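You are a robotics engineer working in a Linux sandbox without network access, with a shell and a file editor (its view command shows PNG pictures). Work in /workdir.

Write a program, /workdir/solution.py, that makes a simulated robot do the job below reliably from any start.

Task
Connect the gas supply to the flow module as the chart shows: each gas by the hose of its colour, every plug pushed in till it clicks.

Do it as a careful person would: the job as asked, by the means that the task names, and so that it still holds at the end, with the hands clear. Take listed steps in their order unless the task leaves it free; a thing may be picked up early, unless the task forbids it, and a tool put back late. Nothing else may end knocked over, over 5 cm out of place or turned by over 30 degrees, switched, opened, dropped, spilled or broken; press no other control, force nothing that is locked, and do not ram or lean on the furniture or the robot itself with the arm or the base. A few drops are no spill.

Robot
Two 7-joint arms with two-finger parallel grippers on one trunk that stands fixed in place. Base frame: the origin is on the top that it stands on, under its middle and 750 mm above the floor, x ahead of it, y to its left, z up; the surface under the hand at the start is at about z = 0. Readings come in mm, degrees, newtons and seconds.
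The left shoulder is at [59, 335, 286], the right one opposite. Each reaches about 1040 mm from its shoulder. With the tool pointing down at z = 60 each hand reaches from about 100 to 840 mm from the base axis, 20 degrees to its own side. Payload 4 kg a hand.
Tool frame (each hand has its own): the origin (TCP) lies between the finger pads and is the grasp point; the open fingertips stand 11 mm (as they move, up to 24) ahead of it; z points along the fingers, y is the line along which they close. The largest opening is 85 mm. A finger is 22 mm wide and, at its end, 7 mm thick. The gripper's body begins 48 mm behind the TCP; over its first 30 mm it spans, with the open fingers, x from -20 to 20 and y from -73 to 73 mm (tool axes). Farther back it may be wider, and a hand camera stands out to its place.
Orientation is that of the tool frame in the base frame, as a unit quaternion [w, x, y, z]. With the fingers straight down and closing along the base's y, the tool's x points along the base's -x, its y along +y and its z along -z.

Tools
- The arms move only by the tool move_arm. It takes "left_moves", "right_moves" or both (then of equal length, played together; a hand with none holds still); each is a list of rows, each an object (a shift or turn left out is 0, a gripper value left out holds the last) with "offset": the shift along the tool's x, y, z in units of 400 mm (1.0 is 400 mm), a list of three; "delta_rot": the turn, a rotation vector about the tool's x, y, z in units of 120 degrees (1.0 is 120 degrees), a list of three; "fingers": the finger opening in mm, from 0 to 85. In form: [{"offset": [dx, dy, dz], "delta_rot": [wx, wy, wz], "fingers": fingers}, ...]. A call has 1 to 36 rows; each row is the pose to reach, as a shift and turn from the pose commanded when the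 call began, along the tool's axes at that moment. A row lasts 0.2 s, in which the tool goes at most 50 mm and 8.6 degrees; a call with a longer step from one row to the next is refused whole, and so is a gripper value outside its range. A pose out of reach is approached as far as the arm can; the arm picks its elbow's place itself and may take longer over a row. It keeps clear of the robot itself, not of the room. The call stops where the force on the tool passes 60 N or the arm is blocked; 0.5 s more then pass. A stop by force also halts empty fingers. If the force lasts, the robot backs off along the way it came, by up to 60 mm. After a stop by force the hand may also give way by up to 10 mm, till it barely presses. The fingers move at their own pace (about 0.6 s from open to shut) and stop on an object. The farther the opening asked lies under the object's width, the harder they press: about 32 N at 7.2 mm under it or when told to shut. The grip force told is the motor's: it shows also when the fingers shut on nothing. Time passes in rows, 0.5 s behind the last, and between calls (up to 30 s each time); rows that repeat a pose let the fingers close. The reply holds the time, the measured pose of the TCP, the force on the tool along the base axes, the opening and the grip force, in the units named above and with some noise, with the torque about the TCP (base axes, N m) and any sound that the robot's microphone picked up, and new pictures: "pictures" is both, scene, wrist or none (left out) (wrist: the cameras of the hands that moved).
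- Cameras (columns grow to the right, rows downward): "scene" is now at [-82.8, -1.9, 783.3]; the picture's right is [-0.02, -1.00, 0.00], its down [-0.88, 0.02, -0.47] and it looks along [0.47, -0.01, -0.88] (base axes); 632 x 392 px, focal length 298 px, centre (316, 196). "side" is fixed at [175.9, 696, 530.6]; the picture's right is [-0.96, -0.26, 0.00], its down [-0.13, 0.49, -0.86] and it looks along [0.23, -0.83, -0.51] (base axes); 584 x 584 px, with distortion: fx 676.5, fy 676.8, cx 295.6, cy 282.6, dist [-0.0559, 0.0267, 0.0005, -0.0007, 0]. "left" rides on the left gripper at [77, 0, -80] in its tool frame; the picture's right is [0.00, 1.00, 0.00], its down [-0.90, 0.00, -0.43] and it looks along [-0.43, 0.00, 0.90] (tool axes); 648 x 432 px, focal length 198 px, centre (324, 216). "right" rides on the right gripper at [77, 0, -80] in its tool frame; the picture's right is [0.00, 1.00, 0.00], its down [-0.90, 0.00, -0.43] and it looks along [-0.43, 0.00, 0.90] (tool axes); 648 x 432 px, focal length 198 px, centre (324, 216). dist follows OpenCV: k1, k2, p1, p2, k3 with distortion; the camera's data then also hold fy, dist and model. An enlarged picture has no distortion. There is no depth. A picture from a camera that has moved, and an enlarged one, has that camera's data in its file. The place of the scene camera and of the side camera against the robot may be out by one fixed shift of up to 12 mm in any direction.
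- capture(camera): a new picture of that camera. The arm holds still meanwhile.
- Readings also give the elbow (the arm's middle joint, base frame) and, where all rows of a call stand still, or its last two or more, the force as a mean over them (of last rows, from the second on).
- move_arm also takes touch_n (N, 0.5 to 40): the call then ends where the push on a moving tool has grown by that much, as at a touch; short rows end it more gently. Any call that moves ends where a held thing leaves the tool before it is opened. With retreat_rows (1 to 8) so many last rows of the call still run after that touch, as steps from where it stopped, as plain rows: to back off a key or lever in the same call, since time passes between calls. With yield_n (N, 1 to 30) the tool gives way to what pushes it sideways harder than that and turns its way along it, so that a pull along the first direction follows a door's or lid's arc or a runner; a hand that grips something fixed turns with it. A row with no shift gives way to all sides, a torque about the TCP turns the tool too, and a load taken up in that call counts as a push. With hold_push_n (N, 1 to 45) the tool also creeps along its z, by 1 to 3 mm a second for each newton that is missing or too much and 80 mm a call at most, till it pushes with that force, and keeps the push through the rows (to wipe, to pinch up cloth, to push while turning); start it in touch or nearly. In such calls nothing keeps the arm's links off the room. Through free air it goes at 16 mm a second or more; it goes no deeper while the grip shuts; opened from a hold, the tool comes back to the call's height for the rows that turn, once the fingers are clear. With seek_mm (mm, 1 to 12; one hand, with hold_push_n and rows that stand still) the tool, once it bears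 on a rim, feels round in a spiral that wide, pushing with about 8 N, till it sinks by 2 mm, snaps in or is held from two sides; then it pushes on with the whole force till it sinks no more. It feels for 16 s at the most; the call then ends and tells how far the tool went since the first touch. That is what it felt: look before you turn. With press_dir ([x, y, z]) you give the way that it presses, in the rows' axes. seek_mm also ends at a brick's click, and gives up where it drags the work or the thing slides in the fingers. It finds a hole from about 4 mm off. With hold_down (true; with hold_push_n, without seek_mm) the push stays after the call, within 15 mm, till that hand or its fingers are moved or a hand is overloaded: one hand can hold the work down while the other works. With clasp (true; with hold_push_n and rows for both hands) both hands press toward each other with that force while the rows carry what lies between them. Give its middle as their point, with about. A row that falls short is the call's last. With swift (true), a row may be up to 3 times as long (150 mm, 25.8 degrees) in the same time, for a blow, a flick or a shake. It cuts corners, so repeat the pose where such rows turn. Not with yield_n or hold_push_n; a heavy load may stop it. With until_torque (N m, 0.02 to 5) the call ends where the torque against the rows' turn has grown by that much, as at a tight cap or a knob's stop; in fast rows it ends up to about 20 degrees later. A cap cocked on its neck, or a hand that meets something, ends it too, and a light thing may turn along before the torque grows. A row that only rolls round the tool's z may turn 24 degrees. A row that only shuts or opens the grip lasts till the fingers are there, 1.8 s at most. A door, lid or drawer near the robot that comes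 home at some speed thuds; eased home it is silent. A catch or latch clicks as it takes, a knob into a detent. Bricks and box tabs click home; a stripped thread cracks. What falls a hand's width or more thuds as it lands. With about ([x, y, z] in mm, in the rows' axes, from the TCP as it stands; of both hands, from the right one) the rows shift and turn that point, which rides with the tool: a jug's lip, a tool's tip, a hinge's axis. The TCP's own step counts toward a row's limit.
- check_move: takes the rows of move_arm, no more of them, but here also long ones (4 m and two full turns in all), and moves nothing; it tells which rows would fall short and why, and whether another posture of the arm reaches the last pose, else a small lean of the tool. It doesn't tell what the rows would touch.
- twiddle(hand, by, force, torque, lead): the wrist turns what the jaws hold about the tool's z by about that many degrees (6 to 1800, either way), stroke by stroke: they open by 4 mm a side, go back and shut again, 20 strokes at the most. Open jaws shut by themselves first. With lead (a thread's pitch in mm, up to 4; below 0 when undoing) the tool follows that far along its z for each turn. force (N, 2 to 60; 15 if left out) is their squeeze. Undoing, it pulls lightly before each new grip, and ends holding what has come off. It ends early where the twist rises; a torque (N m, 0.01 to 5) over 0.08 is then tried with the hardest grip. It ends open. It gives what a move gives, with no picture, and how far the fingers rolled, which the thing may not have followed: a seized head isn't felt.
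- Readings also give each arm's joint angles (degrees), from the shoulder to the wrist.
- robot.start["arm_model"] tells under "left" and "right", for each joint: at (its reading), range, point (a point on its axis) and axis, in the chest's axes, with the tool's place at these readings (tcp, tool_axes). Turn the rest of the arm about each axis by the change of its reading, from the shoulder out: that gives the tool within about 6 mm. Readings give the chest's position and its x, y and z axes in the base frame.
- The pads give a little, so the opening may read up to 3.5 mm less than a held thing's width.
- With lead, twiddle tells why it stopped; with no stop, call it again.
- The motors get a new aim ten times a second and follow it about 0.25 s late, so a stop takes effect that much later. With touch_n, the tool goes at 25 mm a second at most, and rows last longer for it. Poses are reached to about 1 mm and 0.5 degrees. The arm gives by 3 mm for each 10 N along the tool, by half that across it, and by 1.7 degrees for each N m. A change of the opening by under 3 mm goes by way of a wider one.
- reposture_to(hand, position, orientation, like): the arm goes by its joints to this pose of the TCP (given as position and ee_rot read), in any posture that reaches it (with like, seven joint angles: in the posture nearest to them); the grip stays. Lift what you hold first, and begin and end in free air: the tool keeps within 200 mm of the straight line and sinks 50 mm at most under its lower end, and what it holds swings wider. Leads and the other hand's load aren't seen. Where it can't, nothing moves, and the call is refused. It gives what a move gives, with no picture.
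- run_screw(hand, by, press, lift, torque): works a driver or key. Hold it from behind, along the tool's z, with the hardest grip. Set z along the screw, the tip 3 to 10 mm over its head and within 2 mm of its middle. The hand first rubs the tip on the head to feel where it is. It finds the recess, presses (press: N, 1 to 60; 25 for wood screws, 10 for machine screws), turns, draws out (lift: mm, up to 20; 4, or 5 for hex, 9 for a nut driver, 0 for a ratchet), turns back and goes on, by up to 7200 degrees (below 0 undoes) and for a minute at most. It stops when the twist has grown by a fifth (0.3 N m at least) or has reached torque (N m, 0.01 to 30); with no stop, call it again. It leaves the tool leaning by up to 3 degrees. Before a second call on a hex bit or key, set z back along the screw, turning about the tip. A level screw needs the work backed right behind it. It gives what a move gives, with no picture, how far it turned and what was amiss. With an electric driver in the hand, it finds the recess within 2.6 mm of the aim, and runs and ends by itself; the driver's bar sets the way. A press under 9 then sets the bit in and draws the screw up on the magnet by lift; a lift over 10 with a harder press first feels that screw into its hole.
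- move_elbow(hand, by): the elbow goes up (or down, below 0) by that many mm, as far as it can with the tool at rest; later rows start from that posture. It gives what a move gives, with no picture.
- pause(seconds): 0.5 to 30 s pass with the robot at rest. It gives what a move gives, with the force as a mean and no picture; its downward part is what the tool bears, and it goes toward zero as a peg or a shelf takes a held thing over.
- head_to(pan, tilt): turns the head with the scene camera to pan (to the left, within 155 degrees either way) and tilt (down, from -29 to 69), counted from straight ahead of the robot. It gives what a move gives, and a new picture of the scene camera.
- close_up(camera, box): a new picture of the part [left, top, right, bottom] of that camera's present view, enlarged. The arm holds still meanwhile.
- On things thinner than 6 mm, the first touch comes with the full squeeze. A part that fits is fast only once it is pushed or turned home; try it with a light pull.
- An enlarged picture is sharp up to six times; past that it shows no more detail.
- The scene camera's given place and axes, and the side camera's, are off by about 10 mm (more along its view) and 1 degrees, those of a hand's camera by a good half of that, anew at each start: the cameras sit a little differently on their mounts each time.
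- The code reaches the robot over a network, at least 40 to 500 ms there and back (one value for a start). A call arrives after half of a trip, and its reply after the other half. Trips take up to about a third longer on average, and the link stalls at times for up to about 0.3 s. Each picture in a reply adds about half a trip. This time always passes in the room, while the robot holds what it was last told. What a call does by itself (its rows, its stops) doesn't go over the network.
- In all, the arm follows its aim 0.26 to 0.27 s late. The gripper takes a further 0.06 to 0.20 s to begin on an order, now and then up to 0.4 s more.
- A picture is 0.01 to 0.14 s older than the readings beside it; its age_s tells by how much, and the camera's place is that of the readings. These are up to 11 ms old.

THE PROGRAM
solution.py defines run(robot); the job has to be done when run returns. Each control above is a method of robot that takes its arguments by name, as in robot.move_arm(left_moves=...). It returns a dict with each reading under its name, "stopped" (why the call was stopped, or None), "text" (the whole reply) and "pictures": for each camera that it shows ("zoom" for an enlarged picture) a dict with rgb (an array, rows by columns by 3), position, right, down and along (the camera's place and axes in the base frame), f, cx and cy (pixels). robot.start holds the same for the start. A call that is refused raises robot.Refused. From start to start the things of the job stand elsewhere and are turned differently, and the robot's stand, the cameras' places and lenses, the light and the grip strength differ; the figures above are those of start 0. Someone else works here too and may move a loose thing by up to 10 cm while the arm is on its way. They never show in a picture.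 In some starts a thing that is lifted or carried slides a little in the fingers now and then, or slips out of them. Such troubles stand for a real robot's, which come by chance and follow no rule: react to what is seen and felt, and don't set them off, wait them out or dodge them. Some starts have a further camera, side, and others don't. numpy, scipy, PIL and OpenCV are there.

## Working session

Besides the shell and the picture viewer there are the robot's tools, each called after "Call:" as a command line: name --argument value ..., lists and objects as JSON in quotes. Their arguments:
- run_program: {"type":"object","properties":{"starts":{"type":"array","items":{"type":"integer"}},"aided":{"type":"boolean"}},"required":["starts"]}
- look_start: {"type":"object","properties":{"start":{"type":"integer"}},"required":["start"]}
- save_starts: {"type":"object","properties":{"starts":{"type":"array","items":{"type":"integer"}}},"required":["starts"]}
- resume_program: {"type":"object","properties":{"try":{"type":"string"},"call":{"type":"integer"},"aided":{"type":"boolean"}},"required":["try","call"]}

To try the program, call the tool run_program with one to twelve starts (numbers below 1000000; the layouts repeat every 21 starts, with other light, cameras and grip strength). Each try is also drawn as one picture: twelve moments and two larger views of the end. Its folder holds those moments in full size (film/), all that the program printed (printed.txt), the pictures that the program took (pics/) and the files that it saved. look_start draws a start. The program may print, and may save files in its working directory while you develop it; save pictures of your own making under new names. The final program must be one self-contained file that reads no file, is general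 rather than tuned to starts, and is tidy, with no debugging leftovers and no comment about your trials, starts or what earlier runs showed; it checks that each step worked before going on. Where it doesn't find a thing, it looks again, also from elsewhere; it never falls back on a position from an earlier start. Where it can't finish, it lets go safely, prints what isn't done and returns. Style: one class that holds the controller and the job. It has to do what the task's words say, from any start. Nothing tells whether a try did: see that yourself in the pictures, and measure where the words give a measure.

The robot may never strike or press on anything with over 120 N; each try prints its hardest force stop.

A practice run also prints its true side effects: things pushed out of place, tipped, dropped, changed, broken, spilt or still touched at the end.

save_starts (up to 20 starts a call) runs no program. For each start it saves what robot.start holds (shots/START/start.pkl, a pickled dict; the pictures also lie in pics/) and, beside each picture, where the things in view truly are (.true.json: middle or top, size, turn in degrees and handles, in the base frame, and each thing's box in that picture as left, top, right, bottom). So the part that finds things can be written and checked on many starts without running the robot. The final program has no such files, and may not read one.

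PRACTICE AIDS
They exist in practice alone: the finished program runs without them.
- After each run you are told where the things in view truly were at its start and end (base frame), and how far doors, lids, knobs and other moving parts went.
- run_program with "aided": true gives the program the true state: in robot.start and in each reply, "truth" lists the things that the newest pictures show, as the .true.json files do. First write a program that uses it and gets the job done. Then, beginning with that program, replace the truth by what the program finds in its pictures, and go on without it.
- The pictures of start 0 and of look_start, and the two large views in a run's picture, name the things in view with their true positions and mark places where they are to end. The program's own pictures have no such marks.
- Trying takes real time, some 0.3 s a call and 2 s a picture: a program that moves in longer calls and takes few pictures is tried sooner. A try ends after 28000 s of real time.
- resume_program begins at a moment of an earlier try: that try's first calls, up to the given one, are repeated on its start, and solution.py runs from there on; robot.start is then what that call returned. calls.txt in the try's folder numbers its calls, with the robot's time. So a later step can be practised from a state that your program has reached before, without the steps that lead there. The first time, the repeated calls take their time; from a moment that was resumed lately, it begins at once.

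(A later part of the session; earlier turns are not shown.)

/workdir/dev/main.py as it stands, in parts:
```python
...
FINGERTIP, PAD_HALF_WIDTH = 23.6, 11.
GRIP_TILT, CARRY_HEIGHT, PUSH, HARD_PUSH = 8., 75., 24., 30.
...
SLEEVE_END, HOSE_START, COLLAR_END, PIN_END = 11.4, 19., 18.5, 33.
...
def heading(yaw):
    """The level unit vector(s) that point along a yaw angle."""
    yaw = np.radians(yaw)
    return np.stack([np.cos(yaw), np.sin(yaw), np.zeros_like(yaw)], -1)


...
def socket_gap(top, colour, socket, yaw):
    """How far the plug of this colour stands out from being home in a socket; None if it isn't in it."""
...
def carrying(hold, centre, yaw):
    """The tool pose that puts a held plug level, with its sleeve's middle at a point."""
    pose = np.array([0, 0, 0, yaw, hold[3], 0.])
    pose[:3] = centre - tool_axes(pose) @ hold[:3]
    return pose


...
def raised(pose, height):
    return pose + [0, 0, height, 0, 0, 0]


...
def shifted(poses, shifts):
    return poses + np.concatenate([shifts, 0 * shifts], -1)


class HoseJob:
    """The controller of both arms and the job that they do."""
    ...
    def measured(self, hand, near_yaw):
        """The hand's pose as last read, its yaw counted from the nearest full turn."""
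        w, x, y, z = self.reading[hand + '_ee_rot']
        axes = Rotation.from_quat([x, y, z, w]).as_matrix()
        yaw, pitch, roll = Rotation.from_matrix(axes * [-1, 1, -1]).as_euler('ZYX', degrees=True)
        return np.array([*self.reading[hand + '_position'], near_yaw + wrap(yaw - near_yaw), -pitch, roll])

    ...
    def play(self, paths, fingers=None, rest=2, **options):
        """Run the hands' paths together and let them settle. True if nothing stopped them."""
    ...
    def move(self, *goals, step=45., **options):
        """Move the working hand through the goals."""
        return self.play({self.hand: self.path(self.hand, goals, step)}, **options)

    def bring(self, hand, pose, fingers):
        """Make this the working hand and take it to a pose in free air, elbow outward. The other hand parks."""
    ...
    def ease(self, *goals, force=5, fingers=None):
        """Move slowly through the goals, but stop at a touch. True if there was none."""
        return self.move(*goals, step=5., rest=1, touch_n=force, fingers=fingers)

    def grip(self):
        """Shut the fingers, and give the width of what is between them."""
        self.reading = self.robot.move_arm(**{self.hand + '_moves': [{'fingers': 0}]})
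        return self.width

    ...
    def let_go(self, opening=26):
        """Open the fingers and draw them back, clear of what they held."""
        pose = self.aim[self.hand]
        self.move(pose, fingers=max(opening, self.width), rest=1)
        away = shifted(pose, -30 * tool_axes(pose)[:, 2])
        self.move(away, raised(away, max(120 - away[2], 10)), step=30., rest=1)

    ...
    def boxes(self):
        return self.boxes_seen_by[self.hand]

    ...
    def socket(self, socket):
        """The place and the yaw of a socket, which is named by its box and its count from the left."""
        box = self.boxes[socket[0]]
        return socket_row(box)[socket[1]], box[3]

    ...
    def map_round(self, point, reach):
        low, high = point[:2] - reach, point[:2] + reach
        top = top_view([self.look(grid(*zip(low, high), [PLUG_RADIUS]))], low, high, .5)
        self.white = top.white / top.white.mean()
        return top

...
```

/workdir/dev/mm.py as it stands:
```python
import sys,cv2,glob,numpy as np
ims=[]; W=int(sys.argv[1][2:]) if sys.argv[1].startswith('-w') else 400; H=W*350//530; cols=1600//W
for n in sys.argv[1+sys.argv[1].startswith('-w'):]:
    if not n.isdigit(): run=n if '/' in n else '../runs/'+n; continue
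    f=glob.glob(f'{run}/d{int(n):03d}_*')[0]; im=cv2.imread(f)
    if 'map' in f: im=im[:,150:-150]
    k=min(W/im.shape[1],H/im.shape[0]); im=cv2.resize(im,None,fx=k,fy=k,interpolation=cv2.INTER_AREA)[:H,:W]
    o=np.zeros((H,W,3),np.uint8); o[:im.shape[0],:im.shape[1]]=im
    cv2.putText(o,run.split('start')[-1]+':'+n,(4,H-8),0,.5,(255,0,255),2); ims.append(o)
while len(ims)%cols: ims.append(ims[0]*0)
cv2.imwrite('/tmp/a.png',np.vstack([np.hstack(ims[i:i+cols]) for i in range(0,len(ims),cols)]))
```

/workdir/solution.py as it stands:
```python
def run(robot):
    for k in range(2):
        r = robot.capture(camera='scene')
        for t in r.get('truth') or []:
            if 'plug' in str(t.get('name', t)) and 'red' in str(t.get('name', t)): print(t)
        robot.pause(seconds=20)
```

Call:
resume_program --try "016_start17" --call 98 --aided true

```text
start 17: the program ran to its end; ended at 233 s after 4 calls; force stops 0; side effects: none; picture: runs/017_start17/film.png
truly, at the start (base frame, mm): brown hose middle [246.0, -262.0, 5.0]; brown hose plug middle [162.0, -123.0, 7.0], turned 15.0 degrees; brown hose plug middle [203.0, -102.0, 7.0], turned -152.0 degrees; red hose middle [389.0, 246.0, 3.0]; red hose plug middle [354.0, 85.0, 7.0], turned 175.0 degrees; red hose plug middle [394.0, 82.0, 7.0], turned -5.0 degrees; blue hose middle [271.0, -178.0, 3.0]; blue hose plug middle [333.0, -25.0, 7.0], turned 150.0 degrees; blue hose plug middle [367.0, -47.0, 7.0], turned 152.0 degrees; green hose middle [289.0, 240.0, 3.0]; green hose plug middle [260.0, 79.0, 7.0], turned -3.0 degrees; green hose plug middle [299.0, 77.0, 7.0], turned 175.0 degrees; yellow hose middle [145.0, 144.0, 3.0]; yellow hose plug middle [135.0, -20.0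, 7.0], turned -177.0 degrees; yellow hose plug middle [175.0, -17.0, 7.0], turned -177.0 degrees; green banded collection tube middle [396.0, -565.0, 48.0], turned -90.0 degrees
truly, at the end (base frame, mm): brown hose middle [246.0, -262.0, 5.0]; brown hose plug middle [162.0, -123.0, 7.0], turned 15.0 degrees; brown hose plug middle [203.0, -102.0, 7.0], turned -152.0 degrees; red hose middle [245.0, 201.0, 9.0]; red hose plug middle [360.0, 71.0, 7.0], turned -136.0 degrees; red hose plug middle [411.0, 201.0, 41.0], turned 79.0 degrees; blue hose middle [271.0, -178.0, 3.0]; blue hose plug middle [333.0, -25.0, 7.0], turned 150.0 degrees; blue hose plug middle [367.0, -47.0, 7.0], turned 152.0 degrees; green hose middle [217.0, 139.0, 3.0]; green hose plug middle [313.0, 2.0, 7.0], turned 31.0 degrees; green hose plug middle [352.0, 55.0, 7.0], turned 38.0 degrees; yellow hose middle [13.0, -83.0, 3.0]; yellow hose plug middle [-25.0, -292.0, 7.0], turned -176.0 degrees; yellow hose plug middle [191.0, -132.0, 7.0], turned -138.0 degrees; folded blue lab t-shirt middle [133.0, 618.0, 29.0], turned -89.0 degrees
{'name': 'red hose plug', 'centre': [360.0, 71.0, 7.0], 'size': [14.0, 14.0, 52.0], 'yaw': -136.0, 'tilt': 90, 'foot_top_z': [0.0, 14.0]}
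{'name': 'red hose plug', 'centre': [411.0, 201.0, 41.0], 'size': [14.0, 14.0, 52.0], 'yaw': 79.0, 'tilt': 89, 'foot_top_z': [32.0, 49.0]}
{'name': 'red hose plug', 'centre': [360.0, 71.0, 7.0], 'size': [14.0, 14.0, 52.0], 'yaw': -136.0, 'tilt': 90, 'foot_top_z': [0.0, 14.0]}
{'name': 'red hose plug', 'centre': [411.0, 201.0, 41.0], 'size': [14.0, 14.0, 52.0], 'yaw': 79.0, 'tilt': 89, 'foot_top_z': [32.0, 49.0]}
```

```bash
cd /workdir/dev; grep -n "calibrate\|prepare" ../runs/016_start17/log.txt | cut -c1-260; for r in ../runs/015_start* ../runs/016_start*; do echo $r; grep -A1 " push True" $r/log.txt | grep -v "^--" | awk '/push/{p=$0} /INSERT/{print p, $3,$4,$5}' | sed 's/push True//' | cut -c1-140; done | head -70
```

```text
1:[30] calibrate left True [-0.8 -2.1  4.5  0.1  0.4 -0.1] [ 425.3  153.9   40.7    0.1  425.6 -176.1   40.7    0.1]
2:[55] calibrate right True [ 2.4  0.2 -7.7 -0.   0.3  0.4] [ 423.9  153.5   40.3   -0.   423.9 -176.4   40.3    0. ]
3:[59] prepare None ['brown', 'red', 'blue', 'green', 'yellow', 'blue', 'brown', 'yellow', 'red', 'green']
../runs/015_start10
[82]   24.0 4 [10.0, 0.4, 0.6] [455.8 251.6  60.    0.1   4.2  -1.5] red (0, 1)
[143]   30.0 1 [6.9, 3.9, -2.6] [452.3 -29.8  61.   -0.7  13.   -6.6] blue (1, 0)
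[330]   24.0 4 [13.6, 0.0, 1.7] [ 456.  -171.    60.4    0.5    2.7   -0.1] red (1, 3)
[365]   24.0 4 [7.7, 0.6, 0.9] [455.6 159.8  60.   -0.1   4.2  -1.6] green (0, 3)
[402]   24.0 4 [7.7, -0.1, 0.9] [ 456.1 -216.7   59.9    0.     4.    -0.2] green (1, 4)
[438]   24.0 4 [12.7, 0.2, -0.2] [454.2 297.2  58.8   0.1   4.5  -0.3] brown (0, 0)
[476]   24.0 4 [12.5, 0.0, 0.3] [459.2 113.3  60.4   0.    1.1  -0.8] yellow (0, 4)
[554]   24.0 4 [12.2, 0.0, 0.3] [ 458.6 -124.7   60.1    0.2    0.3   -0.2] yellow (1, 2)
[594]   24.0 4 [9.0, 0.0, 0.8] [455.5 -78.9  59.4   0.2   4.9  -0.1] brown (1, 1)
[689]   24.0 4 [11.8, -0.1, -0.2] [458.3 205.2  60.3  -0.1   1.7   0.3] blue (0, 2)
../runs/015_start12
[138]   24.0 5 [10.5, 0.7, 0.8] [402.4 201.6  61.4   0.    1.3  -0.9] red (0, 1)
[174]   24.0 4 [13.4, 0.4, 0.8] [402.4 155.9  62.1  -0.    8.4  -1.5] blue (0, 2)
[210]   24.0 4 [10.6, -0.1, 0.4] [ 403.9 -220.8   60.7    0.3    2.2   -0. ] red (1, 3)
[247]   24.0 4 [9.8, 0.0, 0.1] [405.1 -82.8  61.2   0.3  -1.6  -0.7] blue (1, 0)
[285]   24.0 4 [9.3, 0.2, 0.8] [402.6 109.7  61.1   0.    3.7  -1. ] green (0, 3)
[364]   24.0 4 [10.2, -0.2, 0.6] [ 404.3 -267.    60.8    0.5    2.8    0.1] green (1, 4)
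[424]   30.0 1 [6.8, -0.7, -0.6] [ 405.8 -130.    61.5   -0.1   -3.6    3.2] brown (1, 1)
[517]   24.0 4 [8.6, 0.1, 0.5] [405.3  63.4  59.9   0.5   4.2  -1.2] yellow (0, 4)
[553]   24.0 4 [10.1, -0.1, 0.4] [ 406.4 -174.9   60.1    0.6    4.    -0.4] yellow (1, 2)
[586]   24.0 4 [10.6, 0.4, 0.5] [399.4 247.7  61.1  -0.2  14.8  -0.8] brown (0, 0)
../runs/015_start21
[154]   24.0 4 [12.8, -0.3, 0.4] [ 396.9 -129.6   60.4    0.1   14.7    1.4] brown (1, 1)
[194]   24.0 4 [7.9, 0.2, 1.2] [408.6 109.   62.   -1.7   2.2   1.5] green (0, 3)
[279]   24.0 4 [10.4, -0.1, 0.7] [ 399.8 -266.8   60.     0.     3.9   -0.3] green (1, 4)
[319]   24.0 4 [9.6, 0.2, 1.0] [400.2 201.5  61.2   0.    5.2  -0.3] red (0, 1)
[398]   24.0 4 [9.9, 0.3, 0.6] [404.9 247.7  59.8  -0.7   1.1  -0.5] brown (0, 0)
[441]   24.0 4 [9.9, -0.2, 0.5] [ 401.2 -221.    62.     0.2    1.1   -0.2] red (1, 3)
[476]   24.0 4 [9.2, 0.3, 1.0] [405.6  63.4  59.8   0.3   4.2  -1.2] yellow (0, 4)
[550]   24.0 4 [8.8, 0.1, 0.7] [ 404.9 -175.1   60.7    0.5    5.4   -0.6] yellow (1, 2)
[751]   24.0 4 [13.3, 0.4, 1.7] [407.7 -83.1  61.6  -0.4   4.4   0.6] blue (1, 0)
[787]   24.0 4 [9.8, -0.1, 0.7] [405.2 155.   62.1  -0.2   1.3   0.3] blue (0, 2)
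../runs/015_start27
[133]   24.0 4 [11.1, -0.1, 0.1] [395.3 108.9  60.5  -0.1  10.4   0.4] green (0, 3)
[179]   24.0 4 [10.1, 0.0, 0.7] [ 404.7 -267.2   61.3   -0.     3.7    0.2] green (1, 4)
[349]   24.0 4 [9.9, 0.4, 0.9] [405.3 201.3  61.1   0.    4.7  -1. ] red (0, 1)
[459]   24.0 4 [11.6, -0.2, 0.5] [ 404.3 -220.8   59.9    0.1    3.4   -0.3] red (1, 3)
[509]   24.0 4 [8.0, 0.2, 1.2] [407.1  63.2  62.4  -0.3   2.6  -0.1] yellow (0, 4)
[555]   24.0 4 [9.4, -0.1, 0.7] [ 404.8 -175.4   60.    -0.2    4.4    1.3] yellow (1, 2)
[662]   24.0 4 [9.5, -0.2, 0.5] [ 404.3 -129.4   60.6   -0.     3.8    0.9] brown (1, 1)
[704]   24.0 4 [10.4, 0.1, 0.9] [403.8 247.4  59.4  -0.1   6.2  -0.2] brown (0, 0)
[750]   24.0 4 [7.6, -0.3, 1.1] [405.5 -83.4  60.9  -0.3   4.1   1.2] blue (1, 0)
[797]   24.0 4 [10.4, -0.6, 0.4] [403.3 154.4  62.1  -0.1  -2.8   1.5] blue (0, 2)
../runs/015_start29
[191]   24.0 4 [10.6, 0.2, 0.3] [406.7 -82.7  60.9   0.4   2.6  -0.6] blue (1, 0)
[221]   24.0 4 [8.6, 0.4, 0.4] [403.  201.8  60.    0.3   3.   -1.6] red (0, 1)
[255]   24.0 4 [10.6, -0.2, 0.2] [ 403.6 -221.1   59.8    0.5    0.7    0.2] red (1, 3)
[288]   24.0 4 [9.6, 0.3, 0.6] [405.1 155.5  60.4   0.3   3.8  -0.9] blue (0, 2)
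[363]   24.0 4 [10.2, 0.4, 0.4] [404.6 109.7  60.7  -0.1  -2.6  -1.4] green (0, 3)
[473]   24.0 4 [12.4, 0.2, 0.0] [ 404.8 -266.9   59.9    0.2   -0.9   -0.3] green (1, 4)
[508]   24.0 4 [10.3, 0.2, 0.4] [404.6  63.2  60.6   0.1   0.6  -0.3] yellow (0, 4)
[545]   24.0 4 [10.9, -0.2, 0.3] [ 403.9 -174.7   59.4    0.1    3.7   -0.3] yellow (1, 2)
[734]   24.0 6 [14.0, 0.2, -0.4] [ 402.6 -129.1   64.1    0.4   -8.8    0.3] brown (1, 1)
[941]   24.0 4 [10.0, 0.6, 0.6] [404.9 247.6  59.6   0.2   5.2  -1.2] brown (0, 0)
../runs/015_start9
[108]   24.0 4 [12.3, 0.7, -0.1] [406.6 201.8  59.8  -0.1   1.4  -1.5] red (0, 1)
[141]   24.0 4 [10.9, 0.2, 0.1] [ 406.1 -220.9   59.     0.2    3.6   -0. ] red (1, 3)
[177]   24.0 4 [7.1, 0.1, 0.7] [405.4 109.3  59.5   0.7   4.8  -1.1] green (0, 3)
[256]   24.0 4 [17.4, 0.3, 0.7] [407.3 -83.4  59.5   0.3  -0.3   1.5] blue (1, 0)
[328]   24.0 4 [13.6, -0.2, 0.2] [407.6 155.1  60.4   0.   -0.9   0.7] blue (0, 2)
[399]   24.0 4 [10.8, -0.4, 0.7] [ 405.6 -267.3   60.9   -0.     4.1    1.4] green (1, 4)
[445]   24.0 4 [13.5, 0.0, 0.5] [409.5  63.2  59.    0.1   1.9  -0.3] yellow (0, 4)
[484]   24.0 4 [16.8, 0.3, 1.6] [ 409.7 -174.5   61.4    0.1    1.5   -1. ] yellow (1, 2)
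[562]   24.0 4 [15.3, -0.3, -0.6] [ 407.3 -129.3   59.2    0.1   -1.     0.9] brown (1, 1)
[598]   24.0 4 [15.8, -0.1, -0.3] [407.4 247.2  59.2   0.   -1.    0.1] brown (0, 0)
../runs/016_start13
[88]   24.0 4 [11.6, 0.3, 0.3] [396.7 201.5  60.2   0.2  12.9  -1.1] red (0, 1)
[172]   24.0 4 [10.3, 0.2, 0.9] [ 405.5 -220.9   60.     0.     4.4   -0.5] red (1, 3)
[218]   24.0 4 [11.3, 0.0, -0.9] [397.2 -82.8  59.   -0.2   3.4   0.6] blue (1, 0)
```

```bash
cd /workdir/dev; cat > exp1.py <<'EOF'

def run(robot):
    np.set_printoptions(precision=1, suppress=True, linewidth=200)
    r = robot.move_arm(right_moves=[{}], left_moves=[{}], pictures='both')
    robot.start = r
    j = HoseJob(robot)
    j.hand = 'right'
    j.fix['right'] = np.array([2.4, .2, -7.7, 0, .3, .4])
    j.boxes_seen_by['right'] = np.array([[423.9, 153.5, 40.3, 0], [423.9, -176.4, 40.3, 0]])
    j.gas = {(k // 5, k % 5): c for k, c in enumerate(['brown', 'red', 'blue', 'green', 'yellow', 'blue', 'brown', 'yellow', 'red', 'green'])}
    def truth(tag):
        r = robot.capture(camera='right')
        print(tag, [(t['centre'], t['tilt']) for t in r['truth'] if t['name'] == 'red hose plug'], j.reading['right_ft_force'], j.reading.get('heard'), j.aim['right'], j.width)
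    box = j.boxes[0]
    def gap():
        j.bring('right', np.array([*(box[:3] - 55 * heading(box[3]) + [0, 0, 130]), box[3], 0., 0.]), 85)
        top = j.map_round(box[:3] - 30 * heading(box[3]), np.array([65, 150]))
        return socket_gap(top, 'red', *j.socket((0, 1)))
    g = gap(); truth(f'gap {g}')
    place, yaw = j.socket((0, 1))
    hold = np.array([0, 0, FINGERTIP - 4.5, GRIP_TILT])
    pose = carrying(hold, place - (COLLAR_END + g) * heading(yaw), yaw)
    j.move(raised(pose, 60), raised(pose, 15), fingers=28, step=30., rest=0)
    j.ease(pose); j.grip(); truth('gripped')
    for d in (-1, -1, -1, 1, 1, 1, 1, 1, 1, 1, 1):
        p = shifted(pose, d * heading(yaw)); 
        j.play({'right': [p]}, rest=3); j.aim['right'] = pose = p; truth(f'd {d} meas {j.measured("right", 0)}')
    j.let_go(); truth('let go')
    g = gap(); truth(f'gap {g}')
EOF
cat main.py exp1.py > ../solution.py
```

```text
(no output)
```

Call:
resume_program --try "016_start17" --call 98 --aided true

```text
start 17: the program ran to its end; ended at 234 s after 38 calls; force stops 0; side effects: none; picture: runs/018_start17/film.png
truly, at the start (base frame, mm): brown hose middle [246.0, -262.0, 5.0]; brown hose plug middle [162.0, -123.0, 7.0], turned 15.0 degrees; brown hose plug middle [203.0, -102.0, 7.0], turned -152.0 degrees; red hose middle [389.0, 246.0, 3.0]; red hose plug middle [354.0, 85.0, 7.0], turned 175.0 degrees; red hose plug middle [394.0, 82.0, 7.0], turned -5.0 degrees; blue hose middle [271.0, -178.0, 3.0]; blue hose plug middle [333.0, -25.0, 7.0], turned 150.0 degrees; blue hose plug middle [367.0, -47.0, 7.0], turned 152.0 degrees; green hose middle [289.0, 240.0, 3.0]; green hose plug middle [260.0, 79.0, 7.0], turned -3.0 degrees; green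 hose plug middle [299.0, 77.0, 7.0], turned 175.0 degrees; yellow hose middle [145.0, 144.0, 3.0]; yellow hose plug middle [135.0, -20.0, 7.0], turned -177.0 degrees; yellow hose plug middle [175.0, -17.0, 7.0], turned -177.0 degrees; green banded collection tube middle [396.0, -565.0, 48.0], turned -90.0 degrees
truly, at the end (base frame, mm): brown hose middle [246.0, -262.0, 5.0]; brown hose plug middle [162.0, -123.0, 7.0], turned 15.0 degrees; brown hose plug middle [203.0, -102.0, 7.0], turned -152.0 degrees; red hose middle [245.0, 201.0, 9.0]; red hose plug middle [360.0, 71.0, 7.0], turned -137.0 degrees; red hose plug middle [412.0, 201.0, 40.0], turned 82.0 degrees; blue hose middle [271.0, -178.0, 3.0]; blue hose plug middle [333.0, -25.0, 7.0], turned 150.0 degrees; blue hose plug middle [367.0, -47.0, 7.0], turned 152.0 degrees; green hose middle [217.0, 139.0, 3.0]; green hose plug middle [313.0, 2.0, 7.0], turned 31.0 degrees; green hose plug middle [352.0, 55.0, 7.0], turned 38.0 degrees; yellow hose middle [13.0, -83.0, 3.0]; yellow hose plug middle [191.0, -132.0, 7.0], turned -138.0 degrees; folded blue lab t-shirt middle [133.0, 618.0, 29.0], turned -89.0 degrees; folded blue lab t-shirt middle [140.0, 621.0, 9.0], turned -91.0 degrees
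gap 1.400000000000004 [([360.0, 71.0, 7.0], 90), ([411.0, 201.0, 41.0], 89)] [-0.1, 0.7, -0.6] None [368.6 153.3 170.2   0.1   0.5   0.1] 85.4
gripped [([360.0, 71.0, 7.0], 90), ([412.0, 201.0, 40.0], 89)] [-0.4, 2.2, 0.7] None [402.  199.9  60.3  -0.2   7.9   0. ] 14.1
d -1 meas [401.4 200.6  60.3   0.1   8.1   0.3] [([360.0, 71.0, 7.0], 90), ([412.0, 201.0, 40.0], 89)] [2.0, 3.0, -0.2] None [400.3 199.5  59.2   0.    8.    0. ] 14.1
d -1 meas [401.4 200.6  60.3   0.1   8.1   0.5] [([360.0, 71.0, 7.0], 90), ([412.0, 201.0, 40.0], 89)] [1.8, 3.6, 0.4] None [399.3 199.5  59.2   0.    8.    0. ] 14.1
d -1 meas [401.4 200.6  60.3   0.1   8.3   0.5] [([360.0, 71.0, 7.0], 90), ([412.0, 201.0, 40.0], 89)] [3.6, 3.6, -0.2] None [398.3 199.5  59.2   0.    8.    0. ] 14.1
d 1 meas [401.4 200.6  60.2   0.1   8.3   0.5] [([360.0, 71.0, 7.0], 90), ([412.0, 201.0, 40.0], 89)] [3.2, 4.9, 0.5] None [399.3 199.5  59.2   0.    8.    0. ] 14.1
d 1 meas [401.4 200.7  60.3   0.1   8.1   0.3] [([360.0, 71.0, 7.0], 90), ([412.0, 201.0, 40.0], 89)] [1.7, 3.9, 1.2] None [400.3 199.5  59.2   0.    8.    0. ] 14.1
d 1 meas [401.4 200.6  60.3   0.2   8.1   0.4] [([360.0, 71.0, 7.0], 90), ([412.0, 201.0, 40.0], 89)] [2.3, 5.2, -0.7] None [401.3 199.5  59.2   0.    8.    0. ] 14.1
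d 1 meas [401.4 200.6  60.3   0.3   8.3   0.1] [([360.0, 71.0, 7.0], 90), ([412.0, 201.0, 40.0], 89)] [-0.6, 2.8, 0.9] None [402.3 199.5  59.2   0.    8.    0. ] 13.7
d 1 meas [401.4 200.6  60.3   0.3   8.3   0.1] [([360.0, 71.0, 7.0], 90), ([412.0, 201.0, 40.0], 89)] [0.1, 1.8, 1.3] None [403.3 199.5  59.2   0.    8.    0. ] 13.7
d 1 meas [401.4 200.7  60.3   0.3   8.3   0.1] [([360.0, 71.0, 7.0], 90), ([412.0, 201.0, 40.0], 89)] [-1.0, 1.6, 2.1] None [404.3 199.5  59.2   0.    8.    0. ] 13.7
d 1 meas [401.4 200.7  60.3   0.5   8.1  -0. ] [([360.0, 71.0, 7.0], 90), ([412.0, 201.0, 40.0], 89)] [-3.1, 1.0, 2.0] None [405.3 199.5  59.2   0.    8.    0. ] 13.7
d 1 meas [401.5 200.7  60.4   0.5   8.   -0. ] [([360.0, 71.0, 7.0], 90), ([412.0, 201.0, 40.0], 89)] [-4.3, 1.8, 2.5] None [406.3 199.5  59.2   0.    8.    0. ] 13.7
let go [([360.0, 71.0, 7.0], 90), ([412.0, 201.0, 40.0], 89)] [-1.0, 0.0, 0.6] None [405.1 198.6 118.4   0.    8.    0. ] 26.7
gap 1.600000000000004 [([360.0, 71.0, 7.0], 90), ([412.0, 201.0, 40.0], 89)] [-0.2, 0.9, -0.3] None [368.6 153.5 169.8  -0.2   0.   -0.5] 85.2
```

```bash
cd /workdir/dev; cat main.py dbg.py > ../solution.py; for s in 13 14 15 18 22; do echo "== $s"; python lg.py ../runs/016_start$s | sed 's/the commanded pose is now[^{]*//g; s/STOP  it sank[^|]*|//g' | grep -v "u-\?[0-9]* | h[^|]* OK$" | cut -c1-300; done
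```

```text
== 13

97 s1l9 blue(357,-61,113)>10 R r34 y-39 c3.8 d003 | ref r34 o34 c3.81 u0 | grip 3.3 z 26.8 | LAID 299,42,26,-119
272 s4l6 brown(262,-57,105)>00 L r79 y100 c3.9 d011 | ref r79 o13 c3.92 u0 | grip 3.2 z 25.5 | LAID 128,-134,26,20
361 s5l5 green(280,34,-95)>03 R r0 y-95 c1.9 d015 | ref r0 o20 c1.35 u18 | ease [-1.7 -15.8 -0.6] | ease [0.7 -3.4 -0.5] | h[6.2 -1.9 18.4 7.6] | hNone w13.9 | INS False | LAID 332,52,27,-0
454 s6l4 brown(194,-26,71)>00 L r0 y71 c2.8 d019 | ref r0 o25 c2.21 u-42 | hNone w14.0 | LAID 166,-63,27,90
592 s8l2 green(232,44,-106)>14 R r183 y-84 c7.4 d025 | ref r183 o20 c7.40 u0 | grip 3.9 z 24.2 | LAID 270,278,24,-119
675 s9l1 green(255,100,-90)>14 R r0 y-90 c2.7 d029 | ref r0 o25 c1.98 u-42 | h[1.9 -2. 19.7 8.] | h[2.4 -1.9 19.1 7.8] | STOP None  {right: ([13.8, -1. , -1.4, -0.4, -1.3, 3.])} {right: [-9.0, 0.4, 1.7]} | push F['[4.7, -0.9, -1.1]'] | push T | INS True | STOP None  {right: ([-2.7, -3.2, -6.4, 0.2, 
== 14

253 s5l5 yellow(226,97,-95)>12 R r124 y-4 c4.9 d011 | ref r124 o26 c4.90 u0 | grip 2.5 z 25.6 | STOP None  {right: ([-19.6, -11.4, -0.2, 7. , -0.3, 0.2])} {right: [0.1, 0.0, -0.6]} | ease [-19.6 -11.4 -0.2] | LAID 367,316,44,-69 | STOP None  {right: ([-0.5, -2.7, -80.1, 0. , -0.1, 0.2])} {right: [-0
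291 s5l4 yellow(298,216,-150)>12 R r0 y-150 c1.9 d013 | ref r0 o25 c4.37 u42 | ease [-34.1 -20.8 2.6] | grip 6.9 z 28.4 | take False | ROSE [300.2 218. 254.9 -148.7 8. -0.4]
334 s5l5 yellow(331,226,-148)>12 R r34 y18 c5.4 d015 | ref r34 o26 c5.40 u0 | grip 3.0 z 25.8 | LAID 358,328,26,41
370 s5l4 yellow(338,304,-140)>12 L r0 y240 c3.0 d017 | ref r0 o39 c2.13 u0 | h[-4.8 1.6 20.5 2.4] | h[-4.6 1.6 20.1 0.4] |  push F['[6.0, -0.3, 1.3]'] | push F['[2.0, 0.3, -0.1]'] | STOP None  {left: ([6.3, 2.9, 1.8, 0.2, 0.7, 1.3])} {left: [0.0, -0.2, -0.3]} OK
483 s7l2 brown(259,-34,70)>00 L r49 y70 c3.0 d021 | ref r49 o20 c2.98 u0 | grip 2.7 z 24.3 | LAID 212,-192,26,75
564 s8l1 green(281,124,-115)>03 R r182 y-84 c6.4 d025 | ref r182 o20 c6.36 u0 | grip 3.3 z 24.2 | LAID 93,92,26,-4
647 s9l1 green(248,78,-62)>14 R r0 y-62 c0.6 d029 | ref r0 o30 c0.15 u0 | h[-1.7 0.4 19.4 8.2] OK | STOP None  {right: ([0.7, -2.3, -9.5, -0.1, -0.5, -1.1])} {right: [-0.4, -0.1, -0.2]} | bring False right [371.6 155.7 170.3 0. 0. 0.] [33.5, 55.2, -55.5, 67.0, 43.3, 79.4, 95.6] | INSPECT 0 True [0.8
== 15

95 s1l9 blue(383,-123,104)>10 L r137 y21 c6.5 d003 | ref r137 o68 c6.45 u0 | grip 0.0 z 27.7 | take False
132 s1l9 blue(385,-24,108)>02 L r34 y-16 c8.2 d005 | ref r34 o68 c8.16 u0 | grip 2.7 z 27.5 | LAID 260,-186,26,-79
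343 s5l5 green(298,-86,-52)>14 R r139 y-57 c5.7 d015 | ref r139 o13 c5.72 u0 | grip 1.8 z 24.5 | LAID 138,154,25,-60
476 s7l2 yellow(138,-23,-133)>04 R r0 y-133 c6.0 d021 | ref r0 o25 c5.47 u18 | grip 20.8 z 26.7 | take False
524 s7l3 green(212,10,-71)>14 R r79 y-67 c4.1 d023 | ref r79 o20 c4.13 u0 | grip 3.1 z 24.0 | LAID 228,230,26,-105
612 s8l1 yellow(129,56,-177)>04 R r64 y-26 c4.5 d027 | ref r64 o47 c4.53 u0 | grip 2.9 z 25.1 | LAID 286,230,26,18
653 s8l1 yellow(229,202,-149)>04 R r49 y13 c3.7 d029 | ref r49 o20 c3.68 u0 | grip 3.1 z 24.3 | LAID 316,297,25,45
689 s8l1 yellow(316,272,-170)>04 R r49 y-22 c6.6 d031 | ref r49 o34 c6.60 u0 | grip 2.8 z 24.1 | LAID 198,188,25,-102
732 s8l2 yellow(221,236,76)>04 R r49 y-104 c6.0 d033 | ref r49 o13 c5.96 u0 | grip 2.2 z 24.3 | LAID 315,295,25,-24
775 s8l2 yellow(274,324,92)>04 R r0 y62 c2.2 d035 | ref r0 o39 c1.96 u0 | h[-0.7 -0.4 19.3 7.5] | h[-0.6 -0.5 19.4 7.5] | STOP None  {right: ([13.9, 1.3, 0.7, -1.2, -1.4, -1.2])} {right: [-10.0, -4.6, -1.4]} | push F['[4.4, 1.2, 0.1]'] | push T | INS True
832 s9l1 yellow(202,278,91)>12 R r0 y71 c1.9 d037 | ref r0 o30 c1.83 u0 | h[-2.3 -0.6 19.9 16.9] | h[-1.7 -0.6 18.9 17.7] | joints right [50.4, 29.1, 22.0, 137.7, 79.7, -1.2, 67.8] | push T | INS True | INSPECT 0 True [0.6, 0.4, 0.2, 0.4, -0.4] d039_insp.jpg | INSPECT 1 True [0.4, 1.2, 0.4, 0.6, 0.6
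== 18

58 s0l10 red(382,50,-95)>01 R r34 y29 c5.6 d001 | ref r34 o68 c5.59 u0 | grip 2.9 z 26.4 | LAID 219,174,28,75
96 s0l10 brown(362,-170,91)>11 R r34 y-89 c4.4 d003 | ref r34 o13 c4.43 u0 | ease [-0.7 5.7 12.8] | take False
121 s0l10 brown(362,-169,91)>11 R r64 y-93 c5.4 d005 | ref r64 o13 c5.40 u0 | grip 3.3 z 25.2 | LAID 153,-112,25,-173
289 s3l7 blue(305,-60,71)>02 L r0 y71 c0.2 d013 | ref r0 o25 c0.00 u0 | h[-0.8 0.8 19.8 7.3] | h[-0.7 0.8 19.9 6.9] | STOP None  {left: ([15.1, -1.3, -1.1, -0.7, -2.8, 3.5])} {left: [-8.7, -0.5, 1.2]} | push F['[4.8, -0.7, -1.9]'] | push T | INS True
397 s5l5 brown(284,10,8)>00 L r228 y85 c6.3 d017 | ref r228 o26 c6.27 u0 | grip 2.8 z 24.0 | ease [-70.9 41.5 -0.9] | LAID 357,-292,29,138 | STOP None  {left: ([-1.8, 1.3, -20. , 0. , -0.4, 0.1])} {left: [1.0, 0.8, -0.6]} | ease [-1.8 1.3 -20.] | ROSE [355.2 -290.3 240.4 138.2 -0.1 0.3]
449 s5l5 brown(297,-62,65)>00 L r0 y75 c2.0 d019 | ref r0 o30 c2.02 u-42 | ease [-14.9 -34.4 -1.] | h[-3.9 1. 21. 6.9] OK
561 s8l2 yellow(240,26,-31)>04 L r0 y-31 c1.7 d025 | ref r0 o20 c1.78 u-42 | grip 6.4 z 26.7 | take False
590 s8l2 yellow(260,18,-33)>04 L r0 y-33 c2.6 d027 | ref r0 o20 c2.63 u-42 | hNone w14.1 | LAID 221,51,26,45
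665 s9l1 yellow(112,-17,-77)>12 R r79 y-113 c3.6 d031 | ref r79 o26 c3.58 u0 | grip 3.3 z 23.9 | LAID 189,142,26,-149
718 s9l1 yellow(102,89,-135)>12 R r0 y-135 c0.5 d033 | ref r0 o25 c0.00 u0 | h[0.4 1.7 18.8 7.1] OK | INSPECT 0 True [1.0, 0.8, 0.6, 0.6, 0.6] d035_insp.jpg | grip 13.9 z 58.9 | push F['[1.6, 0.0, -0.1]'] | PRESS (1, 4) 1.8000000000000043 | INSPECT 1 False [0.4, 1.2, 0.0, 0.4, 1.8] d036_insp.jpg | I
== 22

69 s0l10 red(449,48,-74)>01 R r0 y-24 c3.9 d001 | ref r0 o49 c3.25 u0 | grip 0.0 z 27.4 | take False | STOP None  {right: ([0.4, 3.1, 6.3, -0.1, -0.1, 0.4])} {right: [-0.4, -0.2, 0.4]}
142 s1l9 blue(420,-160,129)>10 R r34 y-14 c4.0 d005 | ref r34 o47 c3.98 u0 | grip 2.8 z 24.9 | LAID 335,-78,26,-94
233 s2l8 blue(330,-186,139)>10 L r0 y139 c0.7 d009 | ref r0 o20 c0.25 u0 | h[-6. 0.6 20.7 5.6] | h[-6. 0.6 20.7 5.6] | STOP None  {left: ([17.4, -0.2, -1.9, 0.7, -5.1, 1.8])} {left: [-6.1, -3.0, 3.7]} | push F['[6.7, -0.7, -2.8]'] | push T | INS True
421 s5l5 brown(266,-12,94)>00 L r0 y94 c2.3 d015 | ref r0 o25 c2.24 u-30 | grip 11.1 z 25.8 | hNone w3.4 | ease [16. 16.2 -2.1] | LAID 268,-47,27,92
527 s6l4 brown(270,-4,88)>00 L r0 y88 c2.7 d019 | ref r0 o25 c2.21 u-18 | ease [0.6 -11.4 -0.6] | h[-3.9 0.7 20.7 6.5] OK
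640 s8l2 green(342,-48,-36)>03 R r263 y-58 c5.3 d023 | ref r263 o20 c5.29 u0 | grip 3.3 z 24.6 | ease [-68.3 -40.5 0.2] | LAID 392,283,27,-112 | STOP None  {right: ([-1. , -2.2, -44. , 0. , -0.3, 0.])} {right: [0.5, -0.1, -0.1]} | ease [-1. -2.2 -44.] | ROSE [391.3 281.7 214.4 -111.6 -0. 0.2]
691 s8l2 green(341,30,-144)>03 R r91 y-85 c8.9 d025 | ref r91 o26 c8.94 u0 | grip 2.6 z 23.9 | ease [116.6 -29.9 -0.4] | ease [1. 0.7 3.3] | LAID 308,125,28,-52 | ease [-0.9 1.7 -133.6]
747 s8l1 green(332,17,-59)>03 R r0 y-59 c4.1 d027 | ref r0 o20 c4.44 u18 | ease [7.9 -14.5 2.7] | ease [2.4 -2.8 2.7] | grip 12.8 z 28.6 | LAID 390,13,26,-90
798 s8l2 green(453,46,-47)>03 R r227 y-69 c7.5 d029 | ref r227 o20 c7.50 u0 | grip 3.4 z 24.2 | LAID 80,92,46,11
846 s8l1 green(330,76,3)>03 R r79 y-2 c4.0 d031 | ref r79 o20 c3.98 u0 | grip 3.4 z 24.3 | LAID 118,-61,29,45
931 s9l1 green(395,2,-60)>14 R r0 y-60 c5.0 d035 | ref r0 o30 c2.71 u42 | h[-3.7 -0.3 21. 5.3] OK | INSPECT 0 True [0.8, 0.4, 1.4, -0.2, 0.2] d037_insp.jpg | INSPECT 1 True [0.4, 1.0, 0.6, 0.6, 0.2] d038_insp.jpg
```

```bash
cd /workdir/runs; sed -n '/^\[69[0-9]\]/,/^\[747\]/p' 016_start22/log.txt | cut -c1-330; echo; sed -n '/^\[25[0-9]\]/,/^\[291\]/p' 016_start14/log.txt | cut -c1-330; echo;  sed -n '/^\[67[0-9]\]/,$p' 016_start13/log.txt | cut -c1-330
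```

```text
[691] NEXT seated 8 loose 2 green at [341.1  29.9] yaw -144 sc 1.14 -> (0, 3) right reach 91 pose [398.5 100.2  23.6 -85.    0.    0. ] open 26 cost 8.94 run 0 d025_map.jpg
[704]  refined green at [341.1  29.9] yaw -144 sc 1.14 -> (0, 3) right reach 91 pose [398.5 100.2  23.6 -85.    0.    0. ] open 26 cost 8.94 run 0 d026_near.jpg
[712]  grip 2.6 z 23.9
[712]  take True
[719]    play STOP stopped in row 26 (right hand): the force on the tool changed by as much as was asked; the commanded pose now  heard None {'right': array([116.6, -29.9,  -0.4, -38.7,   0.2,   0.1])} {'right': [1.9, 0.3, -0.1]}
[719]  ease [116.6 -29.9  -0.4]
[724]    play STOP stopped in row 5 (right hand): the force on the tool changed by as much as was asked; the commanded pose now l heard None {'right': array([1. , 0.7, 3.3, 0.1, 0.1, 0.2])} {'right': [0.7, -0.6, 1.9]}
[724]  ease [1.  0.7 3.3]
[724]  LAID [307.9 125.1  27.7 -51.6  -0.1  -0. ]
[729]    play STOP stopped in row 3 (right hand): the force on the tool changed by as much as was asked; the commanded pose now l heard None {'right': array([  -0.9,    1.7, -133.6,    0.1,    0.1,    0.3])} {'right': [-0.7, -0.5, -0.3]}
[729]  ease [  -0.9    1.7 -133.6]
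[747] NEXT seated 8 loose 1 green at [331.7  17.1] yaw -59 sc 1.53 -> (0, 3) right reach 0 pose [330.4  19.3  24.9 -58.8   8.    0. ] open 20 cost 4.07 run 0 d027_map.jpg

[253] NEXT seated 5 loose 5 yellow at [225.7  97.1] yaw -95 sc 1.46 -> (1, 2) right reach 124 pose [199.4 218.2  23.6  -4.3   0.    0. ] open 26 cost 4.90 run 0 d011_map.jpg
[261]  refined yellow at [225.7  97.1] yaw -95 sc 1.46 -> (1, 2) right reach 124 pose [199.3 217.2  23.6  -4.3   0.    0. ] open 26 cost 4.90 run 0 d012_near.jpg
[266]  grip 2.5 z 25.6
[266]  take True
[278]    play STOP None heard None {'right': array([-19.6, -11.4,  -0.2,   7. ,  -0.3,   0.2])} {'right': [0.1, 0.0, -0.6]}
[278]  ease [-19.6 -11.4  -0.2]
[279]  LAID [367.1 315.5  43.9 -69.2  -0.2   0.5]
[285]    play STOP None heard None {'right': array([ -0.5,  -2.7, -80.1,   0. ,  -0.1,   0.2])} {'right': [-0.5, -0.9, -0.8]}
[285]  ease [ -0.5  -2.7 -80.1]
[285]  ROSE [365.6 312.1 178.8 -69.2  -0.5   0.7]
[291] NEXT seated 5 loose 4 yellow at [298.1 215.9] yaw -150 sc 1.45 -> (1, 2) right reach 0 pose [ 300.3  217.2   24.9 -150.     8.     0. ] open 25 cost 1.95 run 42 d013_map.jpg

[675] NEXT seated 9 loose 1 green at [255.1  99.5] yaw -90 sc 1.65 -> (1, 4) right reach 0 pose [255.1 105.5  24.9 -90.    8.    0. ] open 25 cost 2.67 run -42 d029_map.jpg
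[686]  refined green at [255.2 100.8] yaw -88 sc 1.62 -> (1, 4) right reach 0 pose [255.1 103.3  24.9 -88.2   8.    0. ] open 25 cost 1.98 run -42 d030_near.jpg
[694]  grip 13.9 z 26.7
[694]  take True
[696]  hold [ 1.9 -2.  19.7  8. ] exp [ 0.  -0.  19.9  8. ] w 13.9
[702]  hold [ 2.4 -1.9 19.1  7.8] exp [ 1.9 -2.  19.7  8. ] w 13.9
[722]    play STOP None heard None {'right': array([13.8, -1. , -1.4, -0.4, -1.3,  3. ])} {'right': [-9.0, 0.4, 1.7]}
[722]  push False 24.0 4 [4.7, -0.9, -1.1] [ 403.1 -267.9   58.6   -0.2    6.8    3.2]
[730]    play STOP stopped in row 2 (right hand): it sank and bears again, or is held from two sides; the commanded pose is now t heard snap {'right': array([ 7.4,  0.5,  0.1,  0.3, -3.6, -1.6])} {'right': [-0.7, 0.3, -1.6]}
[730]  push True 30.0 1 [7.3, 0.5, 0.2] [ 410.5 -267.4   58.7    0.1    3.2    1.6]
[731]  INSERT green (1, 4) True
[740]    play STOP None heard None {'right': array([-2.7, -3.2, -6.4,  0.2, -0.3, -0.5])} {'right': [-0.5, 0.0, 0.5]}
[740]  bring False right [369.  153.  170.1   0.    0.    0. ] [32.2, 54.8, -57.8, 69.3, 44.5, 78.8, 94.2]
[740]  INSPECT 0 True [0.2, 0.2, 0.2, 0.2, -0.2] d031_insp.jpg
[745]  INSPECT 1 True [0.0, 0.0, -0.4, 0.0, 0.0] d032_insp.jpg
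```

```bash
cd /workdir/dev; python mm.py 016_start22 23 25 27 29 31 35
```

```text
(no output)
```

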